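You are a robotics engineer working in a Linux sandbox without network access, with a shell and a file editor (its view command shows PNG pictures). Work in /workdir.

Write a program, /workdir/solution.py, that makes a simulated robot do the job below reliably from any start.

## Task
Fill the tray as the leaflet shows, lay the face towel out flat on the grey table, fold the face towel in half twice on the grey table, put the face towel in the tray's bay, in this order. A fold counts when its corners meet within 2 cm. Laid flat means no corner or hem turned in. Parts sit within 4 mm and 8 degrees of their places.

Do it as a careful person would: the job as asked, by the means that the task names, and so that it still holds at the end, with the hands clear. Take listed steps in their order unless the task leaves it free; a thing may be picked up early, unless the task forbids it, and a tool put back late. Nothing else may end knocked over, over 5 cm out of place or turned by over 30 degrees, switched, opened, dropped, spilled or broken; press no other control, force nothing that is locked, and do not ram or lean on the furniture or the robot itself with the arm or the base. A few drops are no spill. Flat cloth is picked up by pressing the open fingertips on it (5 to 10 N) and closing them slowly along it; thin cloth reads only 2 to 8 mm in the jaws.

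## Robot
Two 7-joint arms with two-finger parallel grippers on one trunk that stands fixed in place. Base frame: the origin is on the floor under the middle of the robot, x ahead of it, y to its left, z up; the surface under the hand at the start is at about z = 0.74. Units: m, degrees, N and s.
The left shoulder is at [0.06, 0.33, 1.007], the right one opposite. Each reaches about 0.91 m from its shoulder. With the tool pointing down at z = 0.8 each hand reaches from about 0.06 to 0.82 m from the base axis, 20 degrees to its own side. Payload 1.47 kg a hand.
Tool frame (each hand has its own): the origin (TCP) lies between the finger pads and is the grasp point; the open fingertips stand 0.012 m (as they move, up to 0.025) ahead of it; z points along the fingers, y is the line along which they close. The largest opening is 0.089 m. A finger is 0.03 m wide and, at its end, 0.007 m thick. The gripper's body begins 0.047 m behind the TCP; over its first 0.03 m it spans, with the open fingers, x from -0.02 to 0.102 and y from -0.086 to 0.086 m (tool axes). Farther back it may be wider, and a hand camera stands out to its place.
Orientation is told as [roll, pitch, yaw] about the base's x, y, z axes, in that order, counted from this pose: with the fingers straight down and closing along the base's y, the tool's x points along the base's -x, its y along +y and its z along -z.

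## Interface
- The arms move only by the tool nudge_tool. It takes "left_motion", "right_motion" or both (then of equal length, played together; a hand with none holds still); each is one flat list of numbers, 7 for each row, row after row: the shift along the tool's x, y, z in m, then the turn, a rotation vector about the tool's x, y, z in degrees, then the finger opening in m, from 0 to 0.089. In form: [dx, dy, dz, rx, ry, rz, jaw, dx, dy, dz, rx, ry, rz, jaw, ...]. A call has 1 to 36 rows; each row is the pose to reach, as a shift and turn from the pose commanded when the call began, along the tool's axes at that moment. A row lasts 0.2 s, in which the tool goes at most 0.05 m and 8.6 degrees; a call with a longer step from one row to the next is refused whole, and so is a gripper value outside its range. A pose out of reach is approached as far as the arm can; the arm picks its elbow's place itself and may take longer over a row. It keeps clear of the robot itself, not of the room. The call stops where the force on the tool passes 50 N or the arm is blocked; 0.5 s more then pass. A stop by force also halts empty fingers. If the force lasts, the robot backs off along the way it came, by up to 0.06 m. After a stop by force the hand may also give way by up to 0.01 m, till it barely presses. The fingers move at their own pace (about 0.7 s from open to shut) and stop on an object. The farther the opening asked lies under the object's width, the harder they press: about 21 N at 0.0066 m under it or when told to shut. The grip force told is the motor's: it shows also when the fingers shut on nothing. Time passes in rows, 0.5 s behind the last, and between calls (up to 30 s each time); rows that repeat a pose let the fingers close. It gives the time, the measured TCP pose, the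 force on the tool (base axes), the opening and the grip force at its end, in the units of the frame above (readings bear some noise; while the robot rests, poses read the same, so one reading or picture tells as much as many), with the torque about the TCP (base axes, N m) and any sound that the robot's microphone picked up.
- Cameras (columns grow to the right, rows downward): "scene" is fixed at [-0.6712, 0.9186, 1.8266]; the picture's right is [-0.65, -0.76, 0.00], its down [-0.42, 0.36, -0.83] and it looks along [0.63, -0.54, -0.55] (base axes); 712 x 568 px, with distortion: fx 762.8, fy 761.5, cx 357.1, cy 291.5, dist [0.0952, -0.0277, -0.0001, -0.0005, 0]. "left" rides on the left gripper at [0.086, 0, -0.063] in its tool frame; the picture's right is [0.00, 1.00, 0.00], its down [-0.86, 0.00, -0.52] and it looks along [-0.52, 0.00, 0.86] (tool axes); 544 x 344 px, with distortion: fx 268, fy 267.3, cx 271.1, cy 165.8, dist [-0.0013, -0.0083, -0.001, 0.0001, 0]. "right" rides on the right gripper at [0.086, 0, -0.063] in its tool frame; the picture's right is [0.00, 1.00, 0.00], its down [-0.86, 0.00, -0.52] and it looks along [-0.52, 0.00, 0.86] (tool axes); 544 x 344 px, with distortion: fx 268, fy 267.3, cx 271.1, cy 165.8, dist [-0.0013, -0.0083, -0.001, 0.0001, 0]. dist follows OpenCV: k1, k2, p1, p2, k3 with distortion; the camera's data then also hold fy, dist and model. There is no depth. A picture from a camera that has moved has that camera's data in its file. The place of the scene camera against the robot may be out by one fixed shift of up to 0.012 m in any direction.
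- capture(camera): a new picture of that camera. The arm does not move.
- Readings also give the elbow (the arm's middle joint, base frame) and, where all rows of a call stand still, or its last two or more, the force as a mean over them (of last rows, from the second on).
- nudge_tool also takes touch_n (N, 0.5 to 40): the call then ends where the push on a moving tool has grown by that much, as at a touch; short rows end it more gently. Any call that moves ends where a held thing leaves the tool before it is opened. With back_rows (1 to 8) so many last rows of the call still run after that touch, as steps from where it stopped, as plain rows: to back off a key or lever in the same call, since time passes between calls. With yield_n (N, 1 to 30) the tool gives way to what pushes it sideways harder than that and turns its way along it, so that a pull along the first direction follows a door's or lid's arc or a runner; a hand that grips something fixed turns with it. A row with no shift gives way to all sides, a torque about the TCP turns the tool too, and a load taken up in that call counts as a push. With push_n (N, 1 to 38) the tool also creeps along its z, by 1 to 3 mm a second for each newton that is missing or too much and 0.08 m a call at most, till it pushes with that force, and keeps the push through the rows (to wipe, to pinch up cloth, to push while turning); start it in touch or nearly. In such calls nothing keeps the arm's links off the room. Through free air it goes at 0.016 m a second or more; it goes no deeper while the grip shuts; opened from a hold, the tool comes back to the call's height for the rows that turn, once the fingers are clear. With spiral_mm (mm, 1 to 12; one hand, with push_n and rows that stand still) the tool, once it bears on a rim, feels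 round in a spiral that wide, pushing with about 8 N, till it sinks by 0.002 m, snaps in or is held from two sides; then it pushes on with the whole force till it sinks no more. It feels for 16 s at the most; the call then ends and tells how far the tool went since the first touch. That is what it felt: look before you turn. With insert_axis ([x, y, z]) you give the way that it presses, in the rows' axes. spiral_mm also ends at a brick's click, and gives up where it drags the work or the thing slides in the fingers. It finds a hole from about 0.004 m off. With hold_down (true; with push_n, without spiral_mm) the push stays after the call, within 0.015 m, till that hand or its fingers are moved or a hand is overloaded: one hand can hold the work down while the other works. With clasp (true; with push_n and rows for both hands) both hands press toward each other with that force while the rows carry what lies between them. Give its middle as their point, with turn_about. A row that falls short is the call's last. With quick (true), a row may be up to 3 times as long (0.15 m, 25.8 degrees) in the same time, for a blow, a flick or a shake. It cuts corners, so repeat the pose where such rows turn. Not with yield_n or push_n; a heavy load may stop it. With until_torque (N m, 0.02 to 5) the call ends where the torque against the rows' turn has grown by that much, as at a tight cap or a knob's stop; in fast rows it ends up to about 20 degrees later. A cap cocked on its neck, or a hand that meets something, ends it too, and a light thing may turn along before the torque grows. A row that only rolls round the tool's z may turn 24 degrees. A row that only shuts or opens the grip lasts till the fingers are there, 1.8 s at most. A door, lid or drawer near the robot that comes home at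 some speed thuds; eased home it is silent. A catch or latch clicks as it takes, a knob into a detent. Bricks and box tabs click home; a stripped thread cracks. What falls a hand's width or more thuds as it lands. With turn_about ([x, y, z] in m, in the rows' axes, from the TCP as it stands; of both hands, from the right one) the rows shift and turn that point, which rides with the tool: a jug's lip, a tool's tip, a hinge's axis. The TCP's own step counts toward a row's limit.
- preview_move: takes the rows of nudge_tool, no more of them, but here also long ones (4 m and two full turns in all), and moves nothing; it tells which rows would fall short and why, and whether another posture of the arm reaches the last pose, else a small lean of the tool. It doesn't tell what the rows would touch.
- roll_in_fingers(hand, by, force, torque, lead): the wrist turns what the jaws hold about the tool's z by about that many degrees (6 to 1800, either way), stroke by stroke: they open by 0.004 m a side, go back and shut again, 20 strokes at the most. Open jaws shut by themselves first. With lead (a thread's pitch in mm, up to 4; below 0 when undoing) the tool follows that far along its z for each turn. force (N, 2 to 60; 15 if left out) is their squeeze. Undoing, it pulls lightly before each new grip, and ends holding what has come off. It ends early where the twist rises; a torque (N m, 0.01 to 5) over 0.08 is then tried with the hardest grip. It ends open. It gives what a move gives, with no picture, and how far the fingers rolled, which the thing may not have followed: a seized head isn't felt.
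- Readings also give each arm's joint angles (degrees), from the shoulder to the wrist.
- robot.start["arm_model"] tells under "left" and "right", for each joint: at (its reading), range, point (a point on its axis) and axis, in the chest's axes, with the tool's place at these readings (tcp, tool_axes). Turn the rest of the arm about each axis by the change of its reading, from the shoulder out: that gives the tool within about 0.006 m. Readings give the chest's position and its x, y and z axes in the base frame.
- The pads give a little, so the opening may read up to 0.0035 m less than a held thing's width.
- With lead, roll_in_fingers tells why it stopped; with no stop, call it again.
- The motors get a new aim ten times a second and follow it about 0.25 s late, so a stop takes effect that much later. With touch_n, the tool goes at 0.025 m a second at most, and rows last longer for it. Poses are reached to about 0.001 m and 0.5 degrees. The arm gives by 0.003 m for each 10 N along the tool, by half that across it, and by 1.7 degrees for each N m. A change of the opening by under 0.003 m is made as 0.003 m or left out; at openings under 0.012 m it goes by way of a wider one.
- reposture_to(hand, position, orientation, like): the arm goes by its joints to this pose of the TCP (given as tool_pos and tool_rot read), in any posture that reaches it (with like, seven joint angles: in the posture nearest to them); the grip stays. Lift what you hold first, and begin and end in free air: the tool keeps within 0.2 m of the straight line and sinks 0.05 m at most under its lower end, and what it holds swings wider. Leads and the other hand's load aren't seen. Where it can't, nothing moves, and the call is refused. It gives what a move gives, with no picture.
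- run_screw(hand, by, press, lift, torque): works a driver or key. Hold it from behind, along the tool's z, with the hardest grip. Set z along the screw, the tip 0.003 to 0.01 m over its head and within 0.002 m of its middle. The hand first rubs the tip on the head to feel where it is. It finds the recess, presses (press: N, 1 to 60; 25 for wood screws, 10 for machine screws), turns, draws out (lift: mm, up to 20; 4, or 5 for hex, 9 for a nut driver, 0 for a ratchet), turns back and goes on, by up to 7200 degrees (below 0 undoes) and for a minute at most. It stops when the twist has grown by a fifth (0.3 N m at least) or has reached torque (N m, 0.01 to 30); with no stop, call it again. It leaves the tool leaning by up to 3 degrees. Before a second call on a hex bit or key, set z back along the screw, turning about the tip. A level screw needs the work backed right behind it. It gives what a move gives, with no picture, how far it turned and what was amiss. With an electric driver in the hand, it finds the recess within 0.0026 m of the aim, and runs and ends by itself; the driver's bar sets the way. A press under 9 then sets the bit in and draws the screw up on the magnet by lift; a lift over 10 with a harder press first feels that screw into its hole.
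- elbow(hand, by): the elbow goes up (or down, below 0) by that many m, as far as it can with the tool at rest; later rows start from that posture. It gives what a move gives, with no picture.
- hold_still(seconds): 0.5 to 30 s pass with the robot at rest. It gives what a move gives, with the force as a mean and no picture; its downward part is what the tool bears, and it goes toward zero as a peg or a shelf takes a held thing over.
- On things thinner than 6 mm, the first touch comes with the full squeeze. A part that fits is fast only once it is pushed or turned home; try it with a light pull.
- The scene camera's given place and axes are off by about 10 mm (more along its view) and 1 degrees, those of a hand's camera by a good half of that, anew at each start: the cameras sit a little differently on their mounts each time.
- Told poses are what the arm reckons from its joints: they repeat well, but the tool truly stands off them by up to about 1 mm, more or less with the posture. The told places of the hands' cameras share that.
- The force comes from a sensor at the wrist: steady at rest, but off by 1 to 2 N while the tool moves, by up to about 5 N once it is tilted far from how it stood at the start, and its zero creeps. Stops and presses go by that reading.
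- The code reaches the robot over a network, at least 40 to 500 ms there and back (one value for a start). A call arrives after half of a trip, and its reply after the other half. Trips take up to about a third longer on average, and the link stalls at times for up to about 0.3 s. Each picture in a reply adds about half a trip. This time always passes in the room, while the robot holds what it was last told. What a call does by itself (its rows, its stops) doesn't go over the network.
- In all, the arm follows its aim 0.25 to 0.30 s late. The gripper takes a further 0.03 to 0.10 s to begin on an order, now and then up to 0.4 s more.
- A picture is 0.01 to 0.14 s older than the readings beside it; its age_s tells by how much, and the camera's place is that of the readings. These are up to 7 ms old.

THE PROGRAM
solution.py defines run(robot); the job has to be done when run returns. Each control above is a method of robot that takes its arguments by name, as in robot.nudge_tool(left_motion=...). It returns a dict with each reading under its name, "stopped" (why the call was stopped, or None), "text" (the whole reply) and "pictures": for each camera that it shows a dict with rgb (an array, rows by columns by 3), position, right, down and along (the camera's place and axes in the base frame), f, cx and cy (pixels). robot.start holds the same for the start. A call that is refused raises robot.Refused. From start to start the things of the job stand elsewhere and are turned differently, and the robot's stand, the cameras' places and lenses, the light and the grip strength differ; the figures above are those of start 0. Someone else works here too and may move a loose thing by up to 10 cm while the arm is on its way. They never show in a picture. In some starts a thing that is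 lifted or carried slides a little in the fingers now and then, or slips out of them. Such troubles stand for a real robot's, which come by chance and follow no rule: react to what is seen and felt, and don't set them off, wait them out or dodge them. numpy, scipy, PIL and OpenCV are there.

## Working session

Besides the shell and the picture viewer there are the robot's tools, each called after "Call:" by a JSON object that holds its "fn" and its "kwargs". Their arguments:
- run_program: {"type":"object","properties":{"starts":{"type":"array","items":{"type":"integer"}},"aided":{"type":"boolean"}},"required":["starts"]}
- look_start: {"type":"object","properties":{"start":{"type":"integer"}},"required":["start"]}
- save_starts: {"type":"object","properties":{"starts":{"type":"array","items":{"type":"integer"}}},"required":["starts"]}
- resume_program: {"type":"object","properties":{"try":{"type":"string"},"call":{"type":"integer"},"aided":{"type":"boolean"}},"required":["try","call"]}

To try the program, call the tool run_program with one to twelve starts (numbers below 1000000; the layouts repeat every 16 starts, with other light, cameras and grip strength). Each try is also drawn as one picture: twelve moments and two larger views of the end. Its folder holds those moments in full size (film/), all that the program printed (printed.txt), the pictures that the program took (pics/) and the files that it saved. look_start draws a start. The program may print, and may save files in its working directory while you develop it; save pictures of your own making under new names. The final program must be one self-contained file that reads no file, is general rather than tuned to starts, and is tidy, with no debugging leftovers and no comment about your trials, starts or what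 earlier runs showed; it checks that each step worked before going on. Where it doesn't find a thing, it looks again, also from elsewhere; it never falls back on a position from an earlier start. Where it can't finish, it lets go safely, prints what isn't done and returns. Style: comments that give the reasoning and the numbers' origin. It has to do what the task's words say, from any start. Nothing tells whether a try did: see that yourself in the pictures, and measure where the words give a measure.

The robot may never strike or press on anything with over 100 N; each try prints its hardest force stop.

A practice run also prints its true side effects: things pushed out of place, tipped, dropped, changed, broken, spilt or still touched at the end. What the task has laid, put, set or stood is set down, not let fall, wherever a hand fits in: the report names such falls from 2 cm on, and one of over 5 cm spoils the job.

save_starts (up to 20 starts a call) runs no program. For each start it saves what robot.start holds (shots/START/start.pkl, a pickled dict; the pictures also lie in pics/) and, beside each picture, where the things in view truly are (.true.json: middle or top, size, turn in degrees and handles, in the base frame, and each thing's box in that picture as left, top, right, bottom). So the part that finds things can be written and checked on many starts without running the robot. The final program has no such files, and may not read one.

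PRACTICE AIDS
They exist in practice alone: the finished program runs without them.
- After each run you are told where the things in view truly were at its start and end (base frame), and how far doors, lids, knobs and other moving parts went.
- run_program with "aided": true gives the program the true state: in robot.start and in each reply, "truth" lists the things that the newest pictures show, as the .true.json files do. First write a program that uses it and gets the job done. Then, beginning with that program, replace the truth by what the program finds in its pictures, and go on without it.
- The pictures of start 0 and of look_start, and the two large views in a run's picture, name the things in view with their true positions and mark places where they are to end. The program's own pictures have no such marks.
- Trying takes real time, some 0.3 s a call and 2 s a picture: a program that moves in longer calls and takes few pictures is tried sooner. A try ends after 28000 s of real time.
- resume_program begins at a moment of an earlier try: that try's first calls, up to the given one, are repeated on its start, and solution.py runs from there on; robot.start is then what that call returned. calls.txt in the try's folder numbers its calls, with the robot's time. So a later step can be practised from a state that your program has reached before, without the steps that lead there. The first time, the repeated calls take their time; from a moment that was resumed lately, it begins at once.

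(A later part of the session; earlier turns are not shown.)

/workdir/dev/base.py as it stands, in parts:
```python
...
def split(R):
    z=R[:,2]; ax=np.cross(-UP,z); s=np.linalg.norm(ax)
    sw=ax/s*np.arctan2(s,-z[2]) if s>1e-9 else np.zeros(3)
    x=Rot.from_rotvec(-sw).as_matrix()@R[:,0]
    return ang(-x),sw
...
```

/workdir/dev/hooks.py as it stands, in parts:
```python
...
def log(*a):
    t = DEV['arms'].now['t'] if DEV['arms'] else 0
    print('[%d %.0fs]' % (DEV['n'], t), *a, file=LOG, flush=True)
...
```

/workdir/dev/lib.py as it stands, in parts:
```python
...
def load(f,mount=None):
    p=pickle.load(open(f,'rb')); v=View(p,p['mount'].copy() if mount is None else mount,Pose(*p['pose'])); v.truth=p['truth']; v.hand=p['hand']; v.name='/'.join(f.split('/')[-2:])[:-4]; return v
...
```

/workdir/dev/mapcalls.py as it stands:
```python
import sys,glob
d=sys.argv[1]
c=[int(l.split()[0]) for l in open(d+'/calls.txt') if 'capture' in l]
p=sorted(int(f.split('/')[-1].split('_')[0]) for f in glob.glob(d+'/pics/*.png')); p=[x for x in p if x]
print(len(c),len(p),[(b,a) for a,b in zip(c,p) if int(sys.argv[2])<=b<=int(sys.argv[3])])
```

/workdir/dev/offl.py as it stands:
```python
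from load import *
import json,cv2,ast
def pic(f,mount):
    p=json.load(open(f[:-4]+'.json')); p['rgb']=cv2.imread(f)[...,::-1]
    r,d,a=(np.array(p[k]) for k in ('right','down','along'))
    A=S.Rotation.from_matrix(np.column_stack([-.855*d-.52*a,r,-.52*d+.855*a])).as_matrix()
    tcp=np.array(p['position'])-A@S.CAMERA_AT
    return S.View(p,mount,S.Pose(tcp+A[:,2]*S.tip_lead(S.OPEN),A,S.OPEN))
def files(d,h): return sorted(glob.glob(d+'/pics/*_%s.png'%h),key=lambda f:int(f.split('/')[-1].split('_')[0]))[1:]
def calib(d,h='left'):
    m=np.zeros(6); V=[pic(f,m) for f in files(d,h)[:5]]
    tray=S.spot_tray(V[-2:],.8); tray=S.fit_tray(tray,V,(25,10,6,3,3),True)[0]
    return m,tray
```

Call:
{"fn": "resume_program", "kwargs": {"try": "059_start1670", "call": 180, "aided": true}}

```text
start 1670: the program ran to its end; ended at 381 s after 4 calls; force stops 0; side effects: none; picture: runs/069_start1670/film.png
truly, at the start (base frame, m): small soap dish middle [0.75, -0.361, 0.751], turned -162.0 degrees; bath foam bottle middle [0.88, -0.253, 0.782], turned 1.0 degrees; lip balm stick middle [0.53, -0.309, 0.771], turned -5.0 degrees; body oil bottle middle [0.587, -0.323, 0.776], turned -175.0 degrees; foot soak jar middle [0.646, -0.356, 0.766], turned 121.0 degrees; round guest soap middle [0.709, -0.251, 0.751], turned 60.0 degrees; face towel middle [0.633, 0.264, 0.757], its own corners [[0.599, 0.331, 0.743], [0.51, 0.251, 0.743], [0.748, 0.189, 0.743], [0.751, 0.354, 0.745]], 41% lying open; grey table top [0.77, 0.159, 0.74], turned 90.0 degrees; tray's bay top [0.561, -0.066, 0.746], turned 90.0 degrees; guest tray middle [0.595, -0.066, 0.751], turned -90.0 degrees
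truly, at the end (base frame, m): small soap dish middle [0.704, 0.017, 0.757], turned -131.0 degrees; bath foam bottle middle [0.704, -0.038, 0.788], turned -50.0 degrees; lip balm stick middle [0.704, -0.076, 0.777], turned 14.0 degrees; body oil bottle middle [0.704, -0.113, 0.782], turned -87.0 degrees; foot soak jar middle [0.704, -0.159, 0.772], turned 138.0 degrees; round guest soap middle [0.703, 0.015, 0.771], turned 81.0 degrees; face towel middle [0.711, 0.383, 0.752], its own corners [[0.78, 0.445, 0.769], [0.782, 0.449, 0.743], [0.781, 0.452, 0.749], [0.783, 0.456, 0.755]], 26% lying open; grey table top [0.77, 0.159, 0.74], turned 90.0 degrees; leaflet middle [0.9, 0.139, 0.873], turned -89.0 degrees
[0.         0.         0.00398334] [-0.4 -0.1  0.1]
```

```bash
cd /workdir && cat > dev/sheet.py <<'EOF'
import cv2,numpy as np,glob,sys
def sheet(d,h,lo,hi,cols=10,w=190):
    fs=sorted(glob.glob('runs/%s/pics/*_%s.png'%(d,h)),key=lambda f:int(f.split('/')[-1].split('_')[0]))[lo:hi]
    ims=[]
    for f in fs:
        im=cv2.resize(cv2.imread(f),(w,w*344//544),interpolation=cv2.INTER_AREA); cv2.putText(im,f.split('/')[-1][:3],(2,12),0,.45,(0,255,255),1); ims.append(im)
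    while len(ims)%cols: ims.append(ims[0]*0)
    return np.vstack([np.hstack(ims[k:k+cols]) for k in range(0,len(ims),cols)])
a=sys.argv[1:]
cv2.imwrite('tmp/a.png',np.vstack([sheet(a[k],a[k+1],6,300) for k in range(0,len(a),2)]))
EOF
python3 dev/sheet.py 059_start1660 left 059_start1665 right; python3 tmp/s5.py 059 1660 >/tmp/o.txt; cat /tmp/o.txt; python3 dev/sheet.py 059_start1660 left 059_start1665 right
```

```text
1660 318 2 0.0 1 miss 4 [[-3.0, -2.0], [0.0, 0.0]] [146.0, 301.0, 149.0, 310.0]
1660 320 2 0.0 2 miss 4 [[-2.0, -2.0], [0.0, 0.0]] [146.0, 301.0, 149.0, 310.0]
1660 340 4 0.0 2 miss 14 [[-4.0, -9.0], [-1.0, -6.0], [-4.0, -13.0], [0.0, 0.0]] [154.0, 160.0, 152.0, 152.0]
1660 359 4 0.006 2 miss 14 [[-2.0, -14.0], [0.0, 0.0]] [148.0, 159.0, 155.0, 153.0]
```

View /workdir/tmp/a.png

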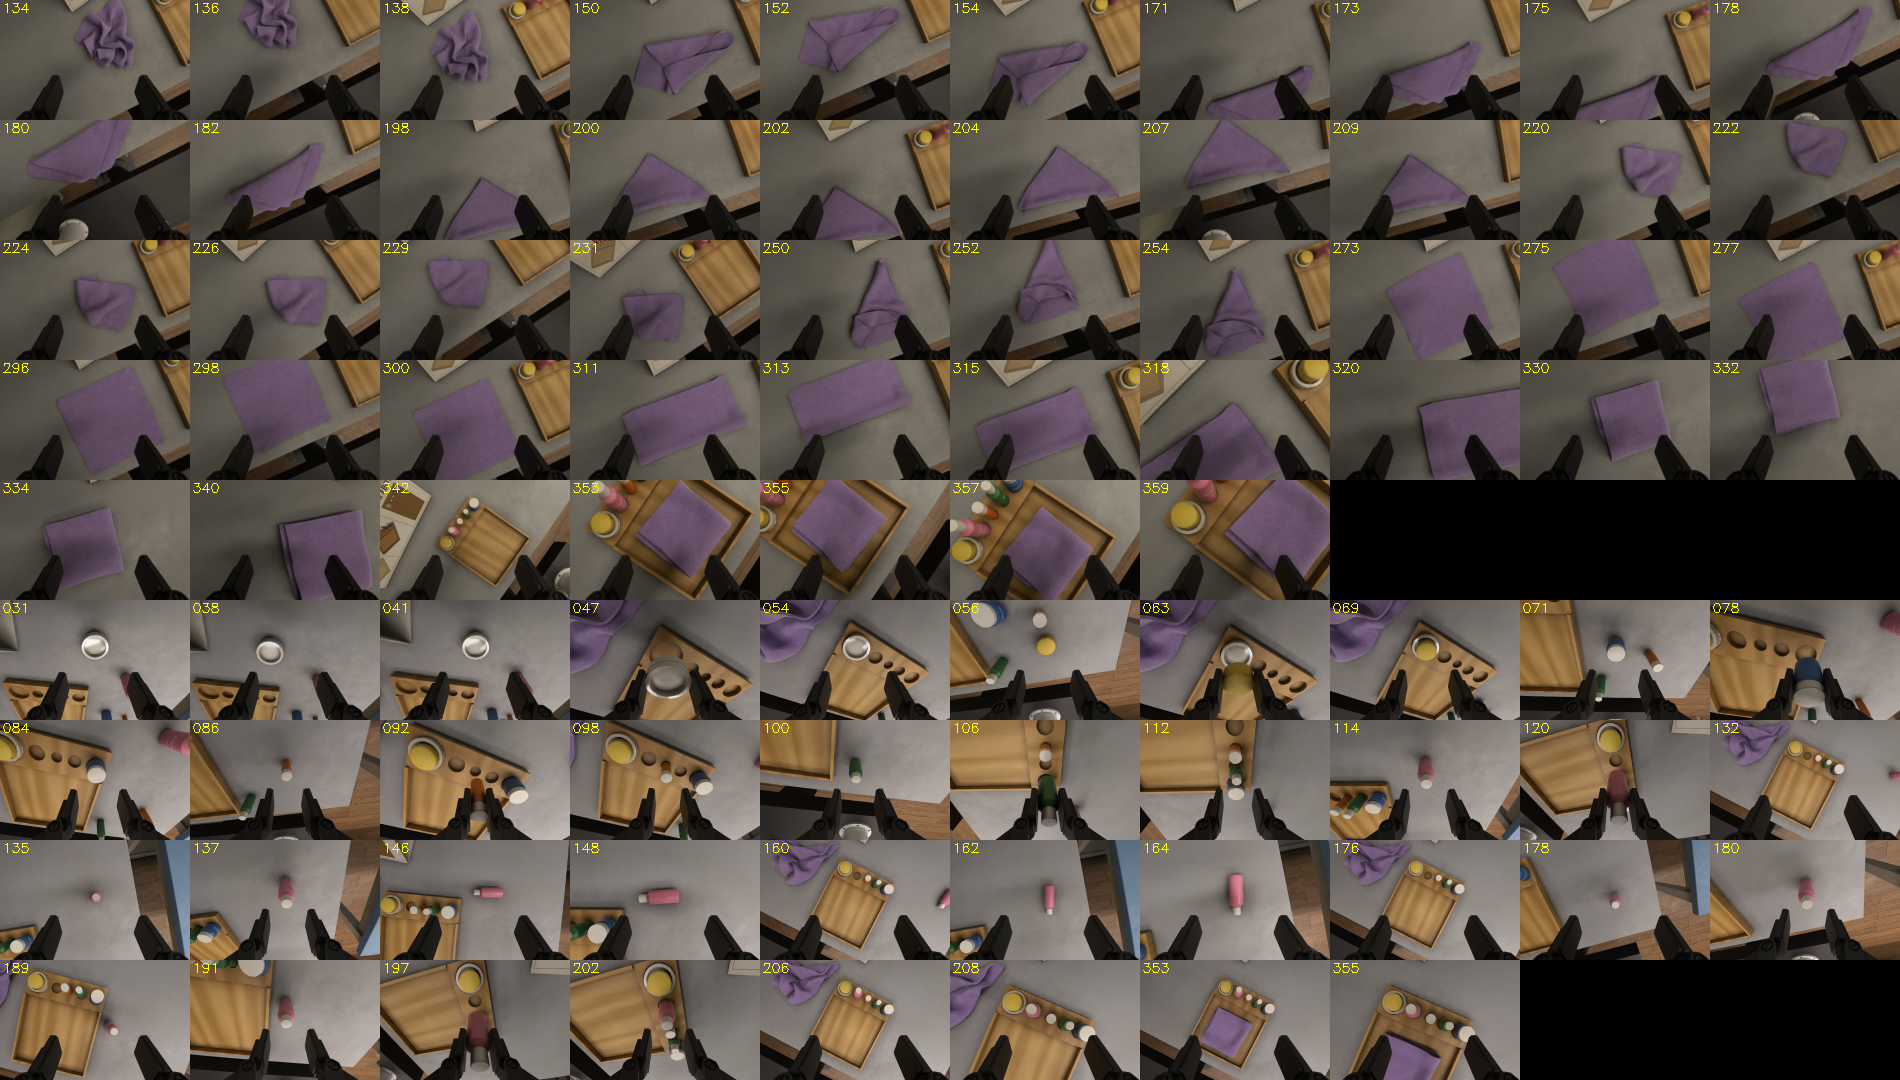

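```bash
cd /workdir && python3 dev/mapcalls.py runs/059_start1660 150 200; sed -n 128,148p runs/059_start1660/calls.txt | tr '\n' ';'; python3 - <<'EOF'
import cv2,numpy as np
d='runs/059_start1660/pics/'
ims=[cv2.imread(d+'%d_left.png'%n) for n in (150,173,178,180,182,204)]
cv2.imwrite('tmp/a.png',np.vstack([np.hstack(ims[k:k+3]) for k in (0,3)]))
EOF
```

```text
80 80 [(150, 121), (152, 123), (154, 125), (171, 139), (173, 141), (175, 143), (178, 145), (180, 147), (182, 149), (198, 163), (200, 165)]
128 279.3 s nudge_tool;129 281.7 s nudge_tool;130 289.1 s nudge_tool;131 294.6 s nudge_tool;132 301.0 s nudge_tool;133 304.1 s nudge_tool;134 306.2 s nudge_tool;135 310.6 s nudge_tool;136 312.3 s nudge_tool;137 314.6 s nudge_tool;138 319.8 s nudge_tool;139 320.2 s capture;140 322.3 s nudge_tool;141 322.7 s capture;142 324.8 s nudge_tool;143 325.2 s capture;144 327.6 s nudge_tool;145 328.0 s capture;146 330.0 s nudge_tool;147 330.4 s capture;148 332.4 s nudge_tool;
```

View /workdir/tmp/a.png

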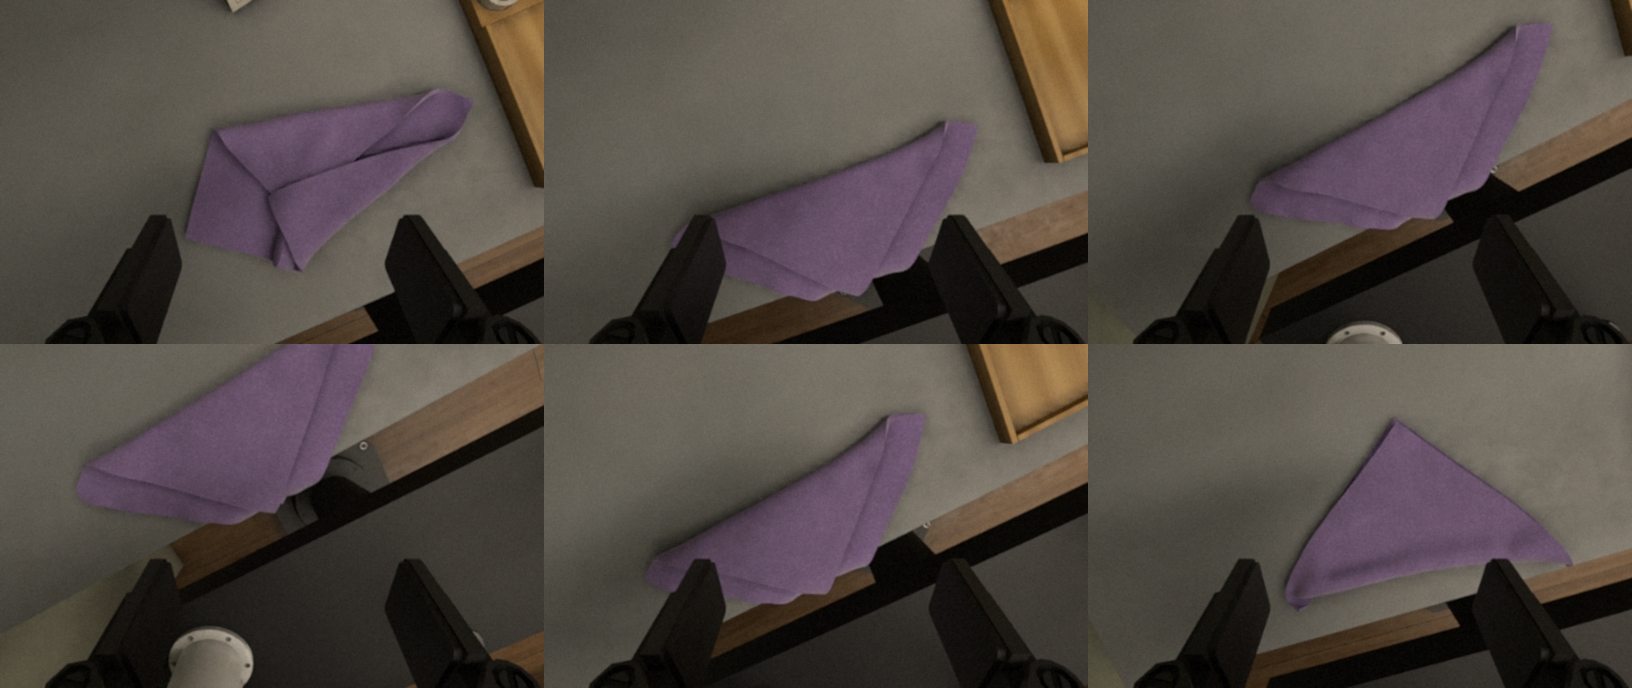

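```bash
cd /workdir && cat > tmp/s7.py <<'EOF'
import glob,re,pickle,numpy as np
rows=[]
for d in sorted(glob.glob('runs/0[45]*_start*')):
    try: L=open(d+'/log.txt').read()
    except Exception: continue
    ps=sorted((int(f.split('/p')[-1].split('_')[0]),f) for f in glob.glob(d+'/p*_left.pkl'))
    for m in re.finditer(r'\[(\d+) \d+s\]   stretched (\S+)',L):
        n=int(m[1]); nxt=[f for k,f in ps if k>n]
        if not nxt: continue
        T=pickle.load(open(nxt[0],'rb'))['truth']
        if not T or 'face towel' not in T or 'grey table' not in T: continue
        C=np.array(T['face towel']['own_corners']); edge=T['grey table'].get('top',T['grey table'].get('centre'))[0]-.37
        rows.append((float(m[2]),d[5:],n,C[:,0].min()-edge,C[:,0].max()-edge,C[:,2].min(),T['face towel']['lies_open']))
print(len(rows))
A=np.array([[r[0],r[3],r[4],r[5],r[6]] for r in rows])
for lo,hi in ((0,.22),(.22,.25),(.25,.28),(.28,.30),(.30,.33),(.33,.36),(.36,.5)):
    B=A[(A[:,0]>=lo)&(A[:,0]<hi)]
    if len(B): print(lo,hi,len(B),'min x-edge',np.round(np.percentile(B[:,1],[0,10,50]),3),'max x',np.round(np.percentile(B[:,2],[0,50,100]),3),'lowest z',B[:,3].min(),'open',np.round(np.percentile(B[:,4],[10,50,90]),2))
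for r in sorted(rows):
    if r[3]<.02 or r[0]>.3: print('%.3f %s %d near %.3f far %.3f z %.3f open %.2f'%r)
EOF
python3 tmp/s7.py
```

```text
227
0 0.22 2 min x-edge [0.072 0.077 0.098] max x [0.291 0.328 0.365] lowest z 0.743 open [0.42 0.6  0.79]
0.22 0.25 6 min x-edge [0.071 0.072 0.076] max x [0.318 0.366 0.376] lowest z 0.743 open [0.5  0.84 1.  ]
0.25 0.28 79 min x-edge [0.015 0.032 0.062] max x [0.109 0.36  0.398] lowest z 0.743 open [0.77 1.   1.  ]
0.28 0.3 67 min x-edge [0.022 0.032 0.047] max x [0.095 0.345 0.4  ] lowest z 0.743 open [0.85 1.   1.  ]
0.3 0.33 12 min x-edge [0.01  0.026 0.058] max x [0.303 0.332 0.39 ] lowest z 0.743 open [0.76 0.82 0.95]
0.33 0.36 12 min x-edge [0.042 0.042 0.06 ] max x [0.261 0.327 0.356] lowest z 0.742 open [0.63 0.75 0.87]
0.36 0.5 49 min x-edge [-0.034  0.041  0.074] max x [0.16  0.276 0.332] lowest z 0.677 open [0.43 0.53 0.66]
0.255 044_start608 97 near 0.015 far 0.328 z 0.743 open 1.00
0.256 053_start1182 254 near 0.017 far 0.318 z 0.743 open 0.97
0.301 044_start674 50 near 0.010 far 0.366 z 0.743 open 0.96
0.304 058_start1473 130 near 0.068 far 0.332 z 0.743 open 0.80
0.307 052_start817 53 near 0.077 far 0.330 z 0.743 open 0.76
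0.307 052_start869 47 near 0.069 far 0.336 z 0.743 open 0.79
0.309 044_start761 109 near 0.023 far 0.303 z 0.743 open 0.72
0.312 053_start1148 471 near 0.052 far 0.334 z 0.744 open 0.82
0.318 044_start794 47 near 0.058 far 0.333 z 0.743 open 0.84
0.325 053_start1042 591 near 0.049 far 0.307 z 0.743 open 0.84
0.325 058_start1626 134 near 0.071 far 0.330 z 0.743 open 0.81
0.326 053_start1096 466 near 0.058 far 0.344 z 0.743 open 0.88
0.330 053_start1078 432 near 0.053 far 0.328 z 0.742 open 0.84
0.332 040_start466 51 near 0.065 far 0.356 z 0.743 open 0.89
0.332 052_start817 157 near 0.062 far 0.339 z 0.743 open 0.87
0.335 040_start536 47 near 0.062 far 0.335 z 0.743 open 0.77
0.337 053_start1130 122 near 0.059 far 0.310 z 0.743 open 0.73
0.339 058_start1541 126 near 0.059 far 0.318 z 0.743 open 0.73
0.340 044_start638 175 near 0.042 far 0.332 z 0.743 open 0.78
0.343 052_start869 173 near 0.086 far 0.313 z 0.743 open 0.67
0.346 053_start1078 451 near 0.042 far 0.327 z 0.742 open 0.82
0.353 040_start516 48 near 0.065 far 0.330 z 0.743 open 0.68
0.355 058_start1507 140 near 0.103 far 0.299 z 0.743 open 0.63
0.359 053_start1148 123 near 0.045 far 0.261 z 0.746 open 0.46
0.361 058_start1626 241 near 0.024 far 0.264 z 0.743 open 0.51
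0.365 053_start1025 345 near 0.050 far 0.330 z 0.743 open 0.83
0.370 052_start851 156 near 0.041 far 0.319 z 0.743 open 0.77
0.370 052_start940 72 near 0.074 far 0.251 z 0.743 open 0.71
0.372 053_start1042 419 near 0.088 far 0.332 z 0.743 open 0.81
0.381 040_start554 69 near 0.090 far 0.244 z 0.743 open 0.36
0.384 058_start1575 171 near 0.053 far 0.305 z 0.744 open 0.65
0.390 052_start903 185 near 0.047 far 0.314 z 0.743 open 0.72
0.391 058_start1490 158 near 0.050 far 0.273 z 0.743 open 0.55
0.393 053_start1096 301 near 0.055 far 0.299 z 0.743 open 0.61
0.403 053_start1025 138 near 0.054 far 0.285 z 0.743 open 0.57
0.406 053_start1078 136 near 0.078 far 0.282 z 0.743 open 0.59
0.408 053_start1078 309 near -0.034 far 0.160 z 0.677 open 0.53
0.410 052_start940 47 near 0.070 far 0.162 z 0.743 open 0.40
0.412 044_start646 47 near 0.091 far 0.288 z 0.743 open 0.54
0.417 040_start497 57 near 0.076 far 0.285 z 0.743 open 0.52
0.417 044_start725 138 near 0.094 far 0.232 z 0.743 open 0.39
0.418 044_start761 53 near 0.064 far 0.282 z 0.743 open 0.57
0.418 053_start1025 181 near 0.069 far 0.264 z 0.743 open 0.44
0.418 053_start1060 284 near 0.062 far 0.280 z 0.743 open 0.54
0.418 053_start1199 236 near 0.042 far 0.278 z 0.743 open 0.50
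0.418 058_start1524 122 near 0.063 far 0.272 z 0.745 open 0.50
0.418 058_start1558 146 near 0.038 far 0.266 z 0.743 open 0.48
0.419 040_start438 51 near 0.076 far 0.275 z 0.743 open 0.45
0.419 040_start554 105 near 0.069 far 0.275 z 0.743 open 0.44
0.419 044_start608 47 near 0.093 far 0.258 z 0.743 open 0.47
0.419 052_start834 141 near 0.096 far 0.294 z 0.743 open 0.59
0.419 052_start923 59 near 0.109 far 0.310 z 0.743 open 0.54
0.419 052_start974 72 near 0.066 far 0.279 z 0.743 open 0.53
0.419 053_start1042 146 near 0.080 far 0.281 z 0.743 open 0.56
0.419 053_start1096 431 near 0.081 far 0.281 z 0.743 open 0.53
0.419 053_start1148 368 near 0.033 far 0.246 z 0.743 open 0.49
0.419 053_start1148 406 near 0.079 far 0.245 z 0.743 open 0.51
0.419 053_start1199 132 near 0.074 far 0.266 z 0.743 open 0.47
0.419 058_start1558 122 near 0.076 far 0.271 z 0.747 open 0.49
0.419 058_start1592 124 near 0.075 far 0.275 z 0.743 open 0.52
0.420 044_start671 57 near 0.113 far 0.261 z 0.743 open 0.40
0.420 044_start780 126 near 0.094 far 0.287 z 0.743 open 0.57
0.420 052_start903 53 near 0.088 far 0.257 z 0.743 open 0.55
0.420 052_start940 107 near 0.067 far 0.284 z 0.743 open 0.51
0.420 052_start991 54 near 0.092 far 0.290 z 0.743 open 0.55
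0.420 052_start991 171 near 0.049 far 0.277 z 0.743 open 0.50
0.420 052_start991 191 near 0.072 far 0.269 z 0.743 open 0.46
0.420 053_start1042 309 near 0.091 far 0.271 z 0.743 open 0.53
0.420 053_start1130 411 near 0.108 far 0.248 z 0.743 open 0.43
0.420 053_start1165 448 near 0.040 far 0.257 z 0.743 open 0.43
0.420 053_start1199 263 near 0.056 far 0.276 z 0.743 open 0.54
0.420 058_start1507 247 near 0.146 far 0.280 z 0.742 open 0.46
0.420 058_start1558 184 near 0.085 far 0.280 z 0.743 open 0.55
```

```bash
cd /workdir; ls; ls src dev; wc -l src/*; ls runs | tail -5
```

```text
dev
joints.txt
log.txt
pics
rec.pkl
runs
shots
solution.py
src
start0
tmp
dev:
base.py
build.sh
col.py
crop.py
e1.py
e10.py
e11.py
e12.py
e2.py
e3.py
e4.py
e5.py
e6.py
e7.py
e8.py
e9.py
f1.py
final.py
final_059.py
fit_dims.py
fk.py
full.py
g1.py
g2.py
g3.py
g4.py
g5.py
h1.py
h2.py
h3.py
h4.py
h5.py
head.txt
hooks.py
layouts.py
lib.py
load.py
looks.py
mapcalls.py
mock.py
mont.py
mountain_fold.txt
odd.py
offl.py
old_fold.txt
ov.py
probe.py
rolling.txt
sheet.py
src_029
src_039
src_051
src_052
src_053
src_056
src_058
src_058b
src_059
st1.py
stagepics.py
sum1.sh
t.py
view.py
w1.py

src:
10_geometry.py
20_view.py
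30_robot.py
40_things.py
45_cloth.py
50_room.py
60_fill.py
70_towel.py
80_fold.py
90_run.py
   191 src/10_geometry.py
   142 src/20_view.py
   128 src/30_robot.py
   247 src/40_things.py
   150 src/45_cloth.py
   297 src/50_room.py
   268 src/60_fill.py
   315 src/70_towel.py
   199 src/80_fold.py
    37 src/90_run.py
  1974 total
065_start1670
066_start1670
067_start1670
068_start1670
069_start1670
```

```bash
cd /workdir; cat src/70_towel.py
```

```text
# ---------------------------------------------------------------------------------------
# Handling the towel
# ---------------------------------------------------------------------------------------

AHEAD, LEFTWARD = np.eye(3)[:2]
INWARD = {"left": -LEFTWARD, "right": LEFTWARD}

# How a hand takes cloth: the inner finger comes down on it at point, the outer one beside it.
# inward runs from the outer finger to the inner one.
Nip = namedtuple("Nip", "point inward yaw jaw roll")


class Towel:
    """Looking at the towel, taking hold of it and letting it go."""

    def __init__(self, room):
        self.room, self.arms = room, room.arms
        self.place = np.array([room.edge + 0.2, room.tray.y + 0.33, TABLE])   # where to look first

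    def views(self, target, distance, shifts):
        """Views of the left hand, all turned alike so that they match well."""
        first = self.room.vantage("left", target + np.r_[shifts[0], 0.0], distance)
        self.room.travel({"left": first, "right": self.room.parking("right")})
        views = [self.arms.look("left")]
        for shift in shifts[1:]:
            self.arms.go({"left": first._replace(tip=first.tip + np.r_[shift - shifts[0], 0.0])})
            views.append(self.arms.look("left"))
        return views

    def look(self, distance=0.34):
        """The towel from around its middle. The shifts also look past the fingers."""
        for attempt in range(6):
            shifts = np.array([[0.03, 0.05], [-0.08, 0.0], [0.03, -0.05]]) * distance / 0.34
            cloth = Cloth(self.views(self.place, distance, shifts), self.place)
            if cloth.outline is None:         # look farther along the table, then over the tray
                self.place = self.place + LEFTWARD * (0.2, -0.45, 0.25)[attempt % 3]
                continue
            off, self.place = span(cloth.middle - self.place), at_height(cloth.middle, TABLE)
            if off < 0.07:
                return cloth
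        raise Unfinished("the towel was not found")

    def poised(self, hand, nip):
        """The pose in which a nip's fingers meet the cloth, or None if it is out of reach.
        The roll lowers the outer finger. A lean for reach goes about the closing line, so that
        both fingertips still touch, and the hand moves over to bring their low ends to the nip."""
        for pitch in sorted(range(-30, 31, 3), key=abs):
            axes = leaned(facing(nip.yaw, nip.roll, bearing(nip.inward)), pitch, nip.yaw)
            across = axes[:, 1] * np.sign(axes[:, 1] @ nip.inward)
            over = heading(nip.yaw) * np.clip(pitch / 15, -1, 1) * 0.008
            pose = Pose(nip.point + over - across * nip.jaw / 2, axes, nip.jaw)
            if in_reach(hand, pose) and in_reach(hand, raised(pose, 0.11)):
                return pose
        return None

    def room_for(self, pose, way):
        """The least gap round a hand that comes down at a pose, as far as the fingers may sink,
        and gathers the cloth along a way: nothing else may get between the jaws."""
        low = pose._replace(tip=at_height(pose.tip, TABLE + TRAY_FLOOR))
        poses = [Pose(low.tip + way * (low.jaw - jaw) / 2, low.axes, jaw)
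                 for jaw in np.linspace(low.jaw, 0.004, 4)] + [raised(low, 0.03), raised(low, 0.06)]
        return self.room.gap(*hand_balls(*poses))

    def can_take(self, hand, nip):
        """Whether a nip is in reach and has room. The outer finger, 7 mm thick, has to stand
        on the table, or it would catch on the table's edge."""
        pose = self.poised(hand, nip)
        return bool(pose and twist_ok(hand, pose, 30) and self.room_for(pose, nip.inward) > 0.003
                    and (nip.point - nip.inward * nip.jaw)[0] > self.room.edge + 0.009)

    def holds(self, hand):
        return self.arms.shut[hand] and self.arms.width(hand) > 0.0012   # cloth reads 2 mm or more

    def touch(self, poses):
        """Brings hands over poses and sets their open fingertips on the cloth there."""
        self.room.travel({hand: at_least(pose, OVER_ALL) for hand, pose in poses.items()})
        self.arms.go({hand: raised(pose, 0.02) for hand, pose in poses.items()}, step=0.025)
        for hand, pose in poses.items():
            down = pose._replace(tip=at_height(pose.tip, TABLE - 0.008))
            self.arms.go({hand: down}, step=0.005, touch_n=3.0)

    def gather(self, ways, push):
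        """Shuts the jaws along the cloth under a push. A hand with a way moves along it by as
        much as its fingers close, so that one of them stays put. Tells if all hold cloth."""
        rows = {}
        for hand, way in ways.items():
            here = self.arms.pose(hand)
            jaws = np.r_[np.linspace(here.jaw, 0.004, 7)[1:], 0, 0]
            closing = [opened(here, jaw) for jaw in jaws]
            rows[hand] = [p._replace(tip=p.tip + way * (here.jaw - max(p.jaw, 0.004)) / 2)
                          for p in closing]
        self.arms.play(rows, push_n=push)
        self.arms.shut.update(dict.fromkeys(ways, True))
        for hand in ways: log('  pinch', hand, 'end %.4f w %.4f' % (self.arms.pose(hand).tip[2] - TABLE, self.arms.width(hand)), devtowel(self.arms, hand))  #DEV
        return all(self.holds(hand) for hand in ways)

    def take(self, nips):
        """Pinches the towel's edge: the outer finger scoops it up against the inner one, and
        the cloth beyond does not move. Two hands shut together, or one would pull the edge from
        under the other. 7 N is the middle of the push that cloth needs."""
        if not all(self.can_take(hand, nip) for hand, nip in nips.items()):
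            log('  NO ROOM', nips)  #DEV
            return False
        self.touch({hand: self.poised(hand, nip) for hand, nip in nips.items()})
        return self.gather({hand: nip.inward for hand, nip in nips.items()}, 7.0)

    def carry(self, ways, step=0.025, **options):
        """Moves hands that hold cloth through ways of (tip, axes). Tells if they still hold it."""
        ways = {hand: [reaching(hand, *point, 0.0) for point in way] for hand, way in ways.items()}
        self.arms.go(ways, step, 6.0, **options)
        return all(self.holds(hand) for hand in ways)

    def let_go(self, hands, away):
        """Opens the jaws and lifts them, a little toward the side where the held edge belongs."""
        for hand in hands:
            self.arms.shut[hand] = False
        self.arms.play({hand: [opened(self.arms.pose(hand), 0.04)] * 2 for hand in hands})
        ways = {}
        for hand in hands:
            here = self.arms.pose(hand)
            aside = here._replace(tip=here.tip + away * 0.02)
            ways[hand] = [reaching(hand, *at_least(aside, z)) for z in (TABLE + 0.05, OVER_ALL)]
        self.arms.go(ways, step=0.02)

    def trail(self, hand):
        """Hangs the towel from one hand, which undoes its crumples, and draws it out along
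        the table toward the tray. It hangs 0.42 long at most: its diagonal."""
        end = np.array([self.room.edge + 0.19, self.room.tray.y + TRAY_HALF[1] + 0.065, TABLE])
        here, axes = self.arms.pose(hand), facing(180)
        aloft = end + [0, 0.45 if hand == "left" else 0.2, 0.44]   # the right arm gets no farther
        if self.carry({hand: [(at_least(here, TABLE + 0.12).tip, here.axes), (aloft, axes)]}, 0.03):
            self.carry({hand: [(end + [0, 0.07, 0.045], axes), (end + UP * 0.012, axes)]})
        self.let_go([hand], -LEFTWARD)
        self.place = end + LEFTWARD * 0.18

    def give_up(self):
        """A nip has missed or slipped: a hand that still has the towel aloft lays it down."""
        log('  GIVE UP', [self.arms.width(h) for h in HANDS])  #DEV
        print("A hold on the towel has missed or slipped.")
        holding = [hand for hand in HANDS if self.holds(hand)]
        if holding and self.arms.pose(holding[0]).tip[2] > TABLE + 0.03:
            free = OTHER[holding[0]]
            self.let_go([free], -INWARD[free])
            self.room.park(free)
            self.trail(holding[0])
        else:
            self.let_go(HANDS, np.zeros(3))

    def pluck(self, points):
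        """Pinches up the top layer alone, with narrow jaws and a light push, at the first of
        these points that has room, and draws the towel out by it. That undoes folds."""
        options = []
        for rank, point in enumerate(points):
            for yaw in bearing(point - SHOULDER["left"]) + np.arange(60, 301, 30):
                pose = reaching("left", at_height(point, TABLE + 0.02), facing(yaw), 0.03)
                options.append((min(self.room_for(pose, 0.0), 0.012) - 1e-4 * rank
                                - 1e-6 * abs(wrist_twist("left", pose) - 180), pose))
        room, pose = best_of(options)
        log('pluck', rnd(room), rnd(pose.tip))  #DEV
        if room < 0.0:
            raise Unfinished("the towel lies where no hand can take it")
        self.touch({"left": raised(pose, 0.03)})
        if self.gather({"left": np.zeros(3)}, 5.0):
            self.trail("left")
        else:
            self.give_up()


class Spreader(Towel):
    """Lays the towel flat. Hung between two points of its hem, a sheet falls into two plain
    layers, and then its corners show. Hung between two neighbouring corners, it falls into one."""

    SLANT = 20.0                              # the fingers point inward, as the cloth pulls them

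    def nips(self, hand, vertex):
        """The ways to pinch a vertex, each after its cost. 28 mm in, a corner is wider than
        the finger. Closing along the line that halves it, and upright, holds best."""
        point, found = vertex.point + vertex.inward * 0.028, []
        for askew in (0, -18, 18, -35, 35):
            inward = heading(bearing(vertex.inward) + askew)
            for by in (90, -90):
                nip = Nip(point, inward, bearing(inward) + by, 0.05, 6.0)
                if self.can_take(hand, nip):
                    tilt = self.poised(hand, nip).axes[2, 0]
                    found.append(((tilt / 0.6) ** 2 + (askew / 120) ** 2, nip))
        return found

    def hoist(self, nips):
        """The ways (tip, axes) from two nips to where the towel hangs across the table."""
        left, right = (nips[hand].point for hand in HANDS)
        line, width = bearing(left - right), max(span(left - right) - 0.015, 0.19)
        first = level(left + right) / 2
        last = np.array([self.room.edge + 0.2, self.room.tray.y + TRAY_HALF[1] + 0.25, 0.0])
        ways = {hand: [] for hand in HANDS}
        for f, height in ((0.0, 0.07), (0.15, 0.18), (0.4, 0.28), (0.7, 0.34), (1.0, 0.35)):
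            now = line + f * wrap(90 - line)
            for hand, side in zip(HANDS, (0, 180)):
                # The jaws come to close across the line between the hands, by the least turn.
                askew = wrap(2 * (nips[hand].yaw - line)) / 2
                yaw = nips[hand].yaw + f * (wrap(90 - line) - askew)
                tip = first + f * (last - first) + heading(now + side) * width / 2
                ways[hand].append((at_height(tip, TABLE + height),
                                   facing(yaw, self.SLANT * min(1, 0.5 + f), now + side + 180)))
        return ways

    def best_pair(self, vertices):
        """The nips for the best two vertices to lift, and whether both are corners."""
        options = []
        easy = {hand: [(v, *option) for v in vertices for option in self.nips(hand, v)]
                for hand in HANDS}
        for one, left_cost, left in easy["left"]:
            for other, right_cost, right in easy["right"]:
                apart, line = span(one.point - other.point), bearing(one.point - other.point)
                # Corners over a side apart are opposite ones, and would hang the others together.
                score = (one.corner + other.corner - left_cost - right_cost
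                         - (wrap(line - 90) / 180) ** 2 - 4 * max(0.0, SIDE - 0.02 - apart)
                         - max(0.0, apart - SIDE - 0.02) * (1 + 14 * one.corner * other.corner))
                if apart > 0.17 and abs(wrap(line - 90)) < 110 and score > -0.5:
                    both = min(one.corner, other.corner) > 0.6
                    options.append((score, {"left": left, "right": right}, both))
        for _, nips, both in sorted(options, key=lambda option: -option[0]):
            if self.workable(nips):
                return nips, both
        return None, False

    def workable(self, nips):
        """Whether the wrists can follow the hoist, and the hands keep clear of each other."""
        poses = {hand: [self.poised(hand, nips[hand])] + [reaching(hand, *w, 0.0) for w in way]
                 for hand, way in self.hoist(nips).items()}
        for hand in HANDS:
            turns = np.abs(np.diff([wrist_twist(hand, pose) for pose in poses[hand]]))
            if not all(twist_ok(hand, pose, 30) for pose in poses[hand]) or turns.max() > 120:
                return False
        return min(map(hands_gap, poses["left"], poses["right"])) > 0.015

    def site(self, by_hem):
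        """Where to lay the towel: its middle's y, and the x at which the hands end and begin.
        It goes as near the tray as lets the left hand pinch its near corner upright: that takes
        0.25 between wrist and shoulder. Held by other than a hem, it needs more room all round."""
        aside, rim = (0.235, 0.075) if by_hem else (0.27, 0.10)
        options = []
        for y in self.room.tray.y + TRAY_HALF[1] + np.arange(aside, 0.37, 0.01):
            depth = self.room.depth(y - 0.17, y + 0.17)
            near = max(self.room.edge + rim, min(0.365, depth - 0.35))
            stretch = span([near - 0.045, y + 0.13, 0.0] - SHOULDER["left"])
            options.append((min(stretch, 0.25) - y / 20, y, near, min(depth + 0.005, near + 0.365)))
        return best_of(options)[1:]

    def spread(self, nips, corners):
        """Lifts the towel by two nips, pulls it taut and lays it down toward the robot."""
        ways = self.hoist(nips)
        axes = {hand: ways[hand][-1][1] for hand in HANDS}
        middle = (ways["left"][-1][0] + ways["right"][-1][0]) / 2

        def both(points, width):
            return {h: [(p - INWARD[h] * width / 2, axes[h]) for p in points] for h in HANDS}

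        def apart():
            return span(self.arms.pose("left").tip - self.arms.pose("right").tip)

        if not (self.take(nips) and self.carry(ways)
                and self.carry(both([middle], 0.42), 0.002, touch_n=3.0)):
            return self.give_up()
        width = apart() - 0.006
        log('  stretched', rnd(apart()), rnd(self.arms.force('left'), 1), rnd(self.arms.force('right'), 1), [self.arms.width(h) for h in HANDS], devtowel(self.arms, 'left'))  #DEV
        y, near, far = self.site(corners and width < SIDE)
        # The lower hem touches at a height of 0.29. It tucks under unless it trails behind the
        # hands then, as it does in the first half swing (0.45 s) after they start from rest.
        for way, step in ((((far, 0.35),), 0.022), (((far, 0.312),), 0.007),
                          (((near + 0.035, 0.03), (near, 0.012)), 0.03)):
            if not self.carry(both([np.array([x, y, TABLE + z]) for x, z in way], width), step):
                return self.give_up()
        self.let_go(HANDS, -AHEAD)
        self.place = np.array([near + 0.13, y, TABLE])

    def draw_out(self, cloth):
        """Trails the towel by the vertex that is likeliest a corner and lies farthest out."""
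        options = [(-9.0, None)]
        for vertex in cloth.vertices:
            merit = vertex.corner + 2 * span(vertex.point - cloth.middle)
            options += [(merit - cost - 1e-3 * abs(wrap(nip.yaw - 180)), nip)
                        for cost, nip in self.nips("left", vertex)]
        nip = best_of(options)[1]
        log('trail %.2f' % best_of(options)[0], nip and (rnd(nip.point), round(nip.yaw)))  #DEV
        if nip is None:
            within = np.linspace(cloth.outline.mean(0), cloth.outline[::60], 4)[:3]
            self.pluck(within.reshape(-1, 3))
        elif self.take({"left": nip}):
            self.trail("left")
        else:
            self.give_up()

    def flatten(self, suits):
        """Gives the corners of the towel once it lies flat in a place that suits."""
        spreads = 2                           # a heap is drawn out first
        for _ in range(24):
            cloth = self.look()
            corners = cloth.flat()
            devcloth(cloth, cloth.vertices)  #DEV
            if corners is not None and suits(corners):
                return corners
            corners, stray = cloth.quadrangle()
            if stray < 0.015 and cloth.share < 0.6:   # it lies folded, open at the far left
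                self.pluck(corners[2] + np.outer((0.2, 0.3, 0.5), corners[0] - corners[2]))
                continue
            nips, both = self.best_pair(cloth.vertices)
            log('pair', both, nips and {h: (rnd(n.point), round(n.yaw)) for h, n in nips.items()})  #DEV
            if nips and (both or cloth.share > 0.9 or spreads < 2):
                self.spread(nips, both)
                spreads += 1
                continue
            spreads = 0
            self.draw_out(cloth)
        raise Unfinished("the towel could not be laid flat")
```

```bash
cd /workdir; cat dev/w1.py; cat dev/build.sh; cat dev/final.py; ls runs/069_start1670; cat runs/069_start1670/printed.txt | head -40
```

```text
def run(robot):
    a=Arms(robot); DEV['arms']=a; room=Room(a); room.tray=Spot(.595,-.066,0); room.edge=.4; F=Folder(room); leftward=heading(86.5)
    rise = UP * 0.015 * abs(a.pose("left").axes[2, 0])
    F.withdraw(["left"], (rise,)); print(rise,a.force('left'))
    F.withdraw(["left"], (leftward * 0.035 + UP * 0.003, leftward * 0.06 + UP * 0.1-rise))
    room.view('left',np.array([.71,.38,.74]),.25)
#!/bin/sh
cd /workdir; cat src/*.py dev/hooks.py dev/$1.py > solution.py; python3 -c "import solution" && rm -f log.txt
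import glob,re
parts=[open('/workdir/dev/head.txt').read()]
for f in sorted(glob.glob('/workdir/src/*.py')):
    parts.append('\n'.join(l for l in open(f).read().split('\n') if not l.rstrip().endswith('#DEV')).strip('\n'))
s=parts[0].strip('\n')+'\n\n'+'\n\n\n'.join(parts[1:])+'\n'
open('/workdir/tmp/final.py','w').write(s)
for n,l in enumerate(s.split('\n'),1):
    if len(l)>100: print('long',n,len(l),l.strip()[:60])
print(len(s.split('\n')),'lines')
calls.txt
film
film.png
joints.txt
log.txt
p004_left.pkl
pics
printed.txt
solution.py
[0.         0.         0.00398334] [-0.4 -0.1  0.1]
```

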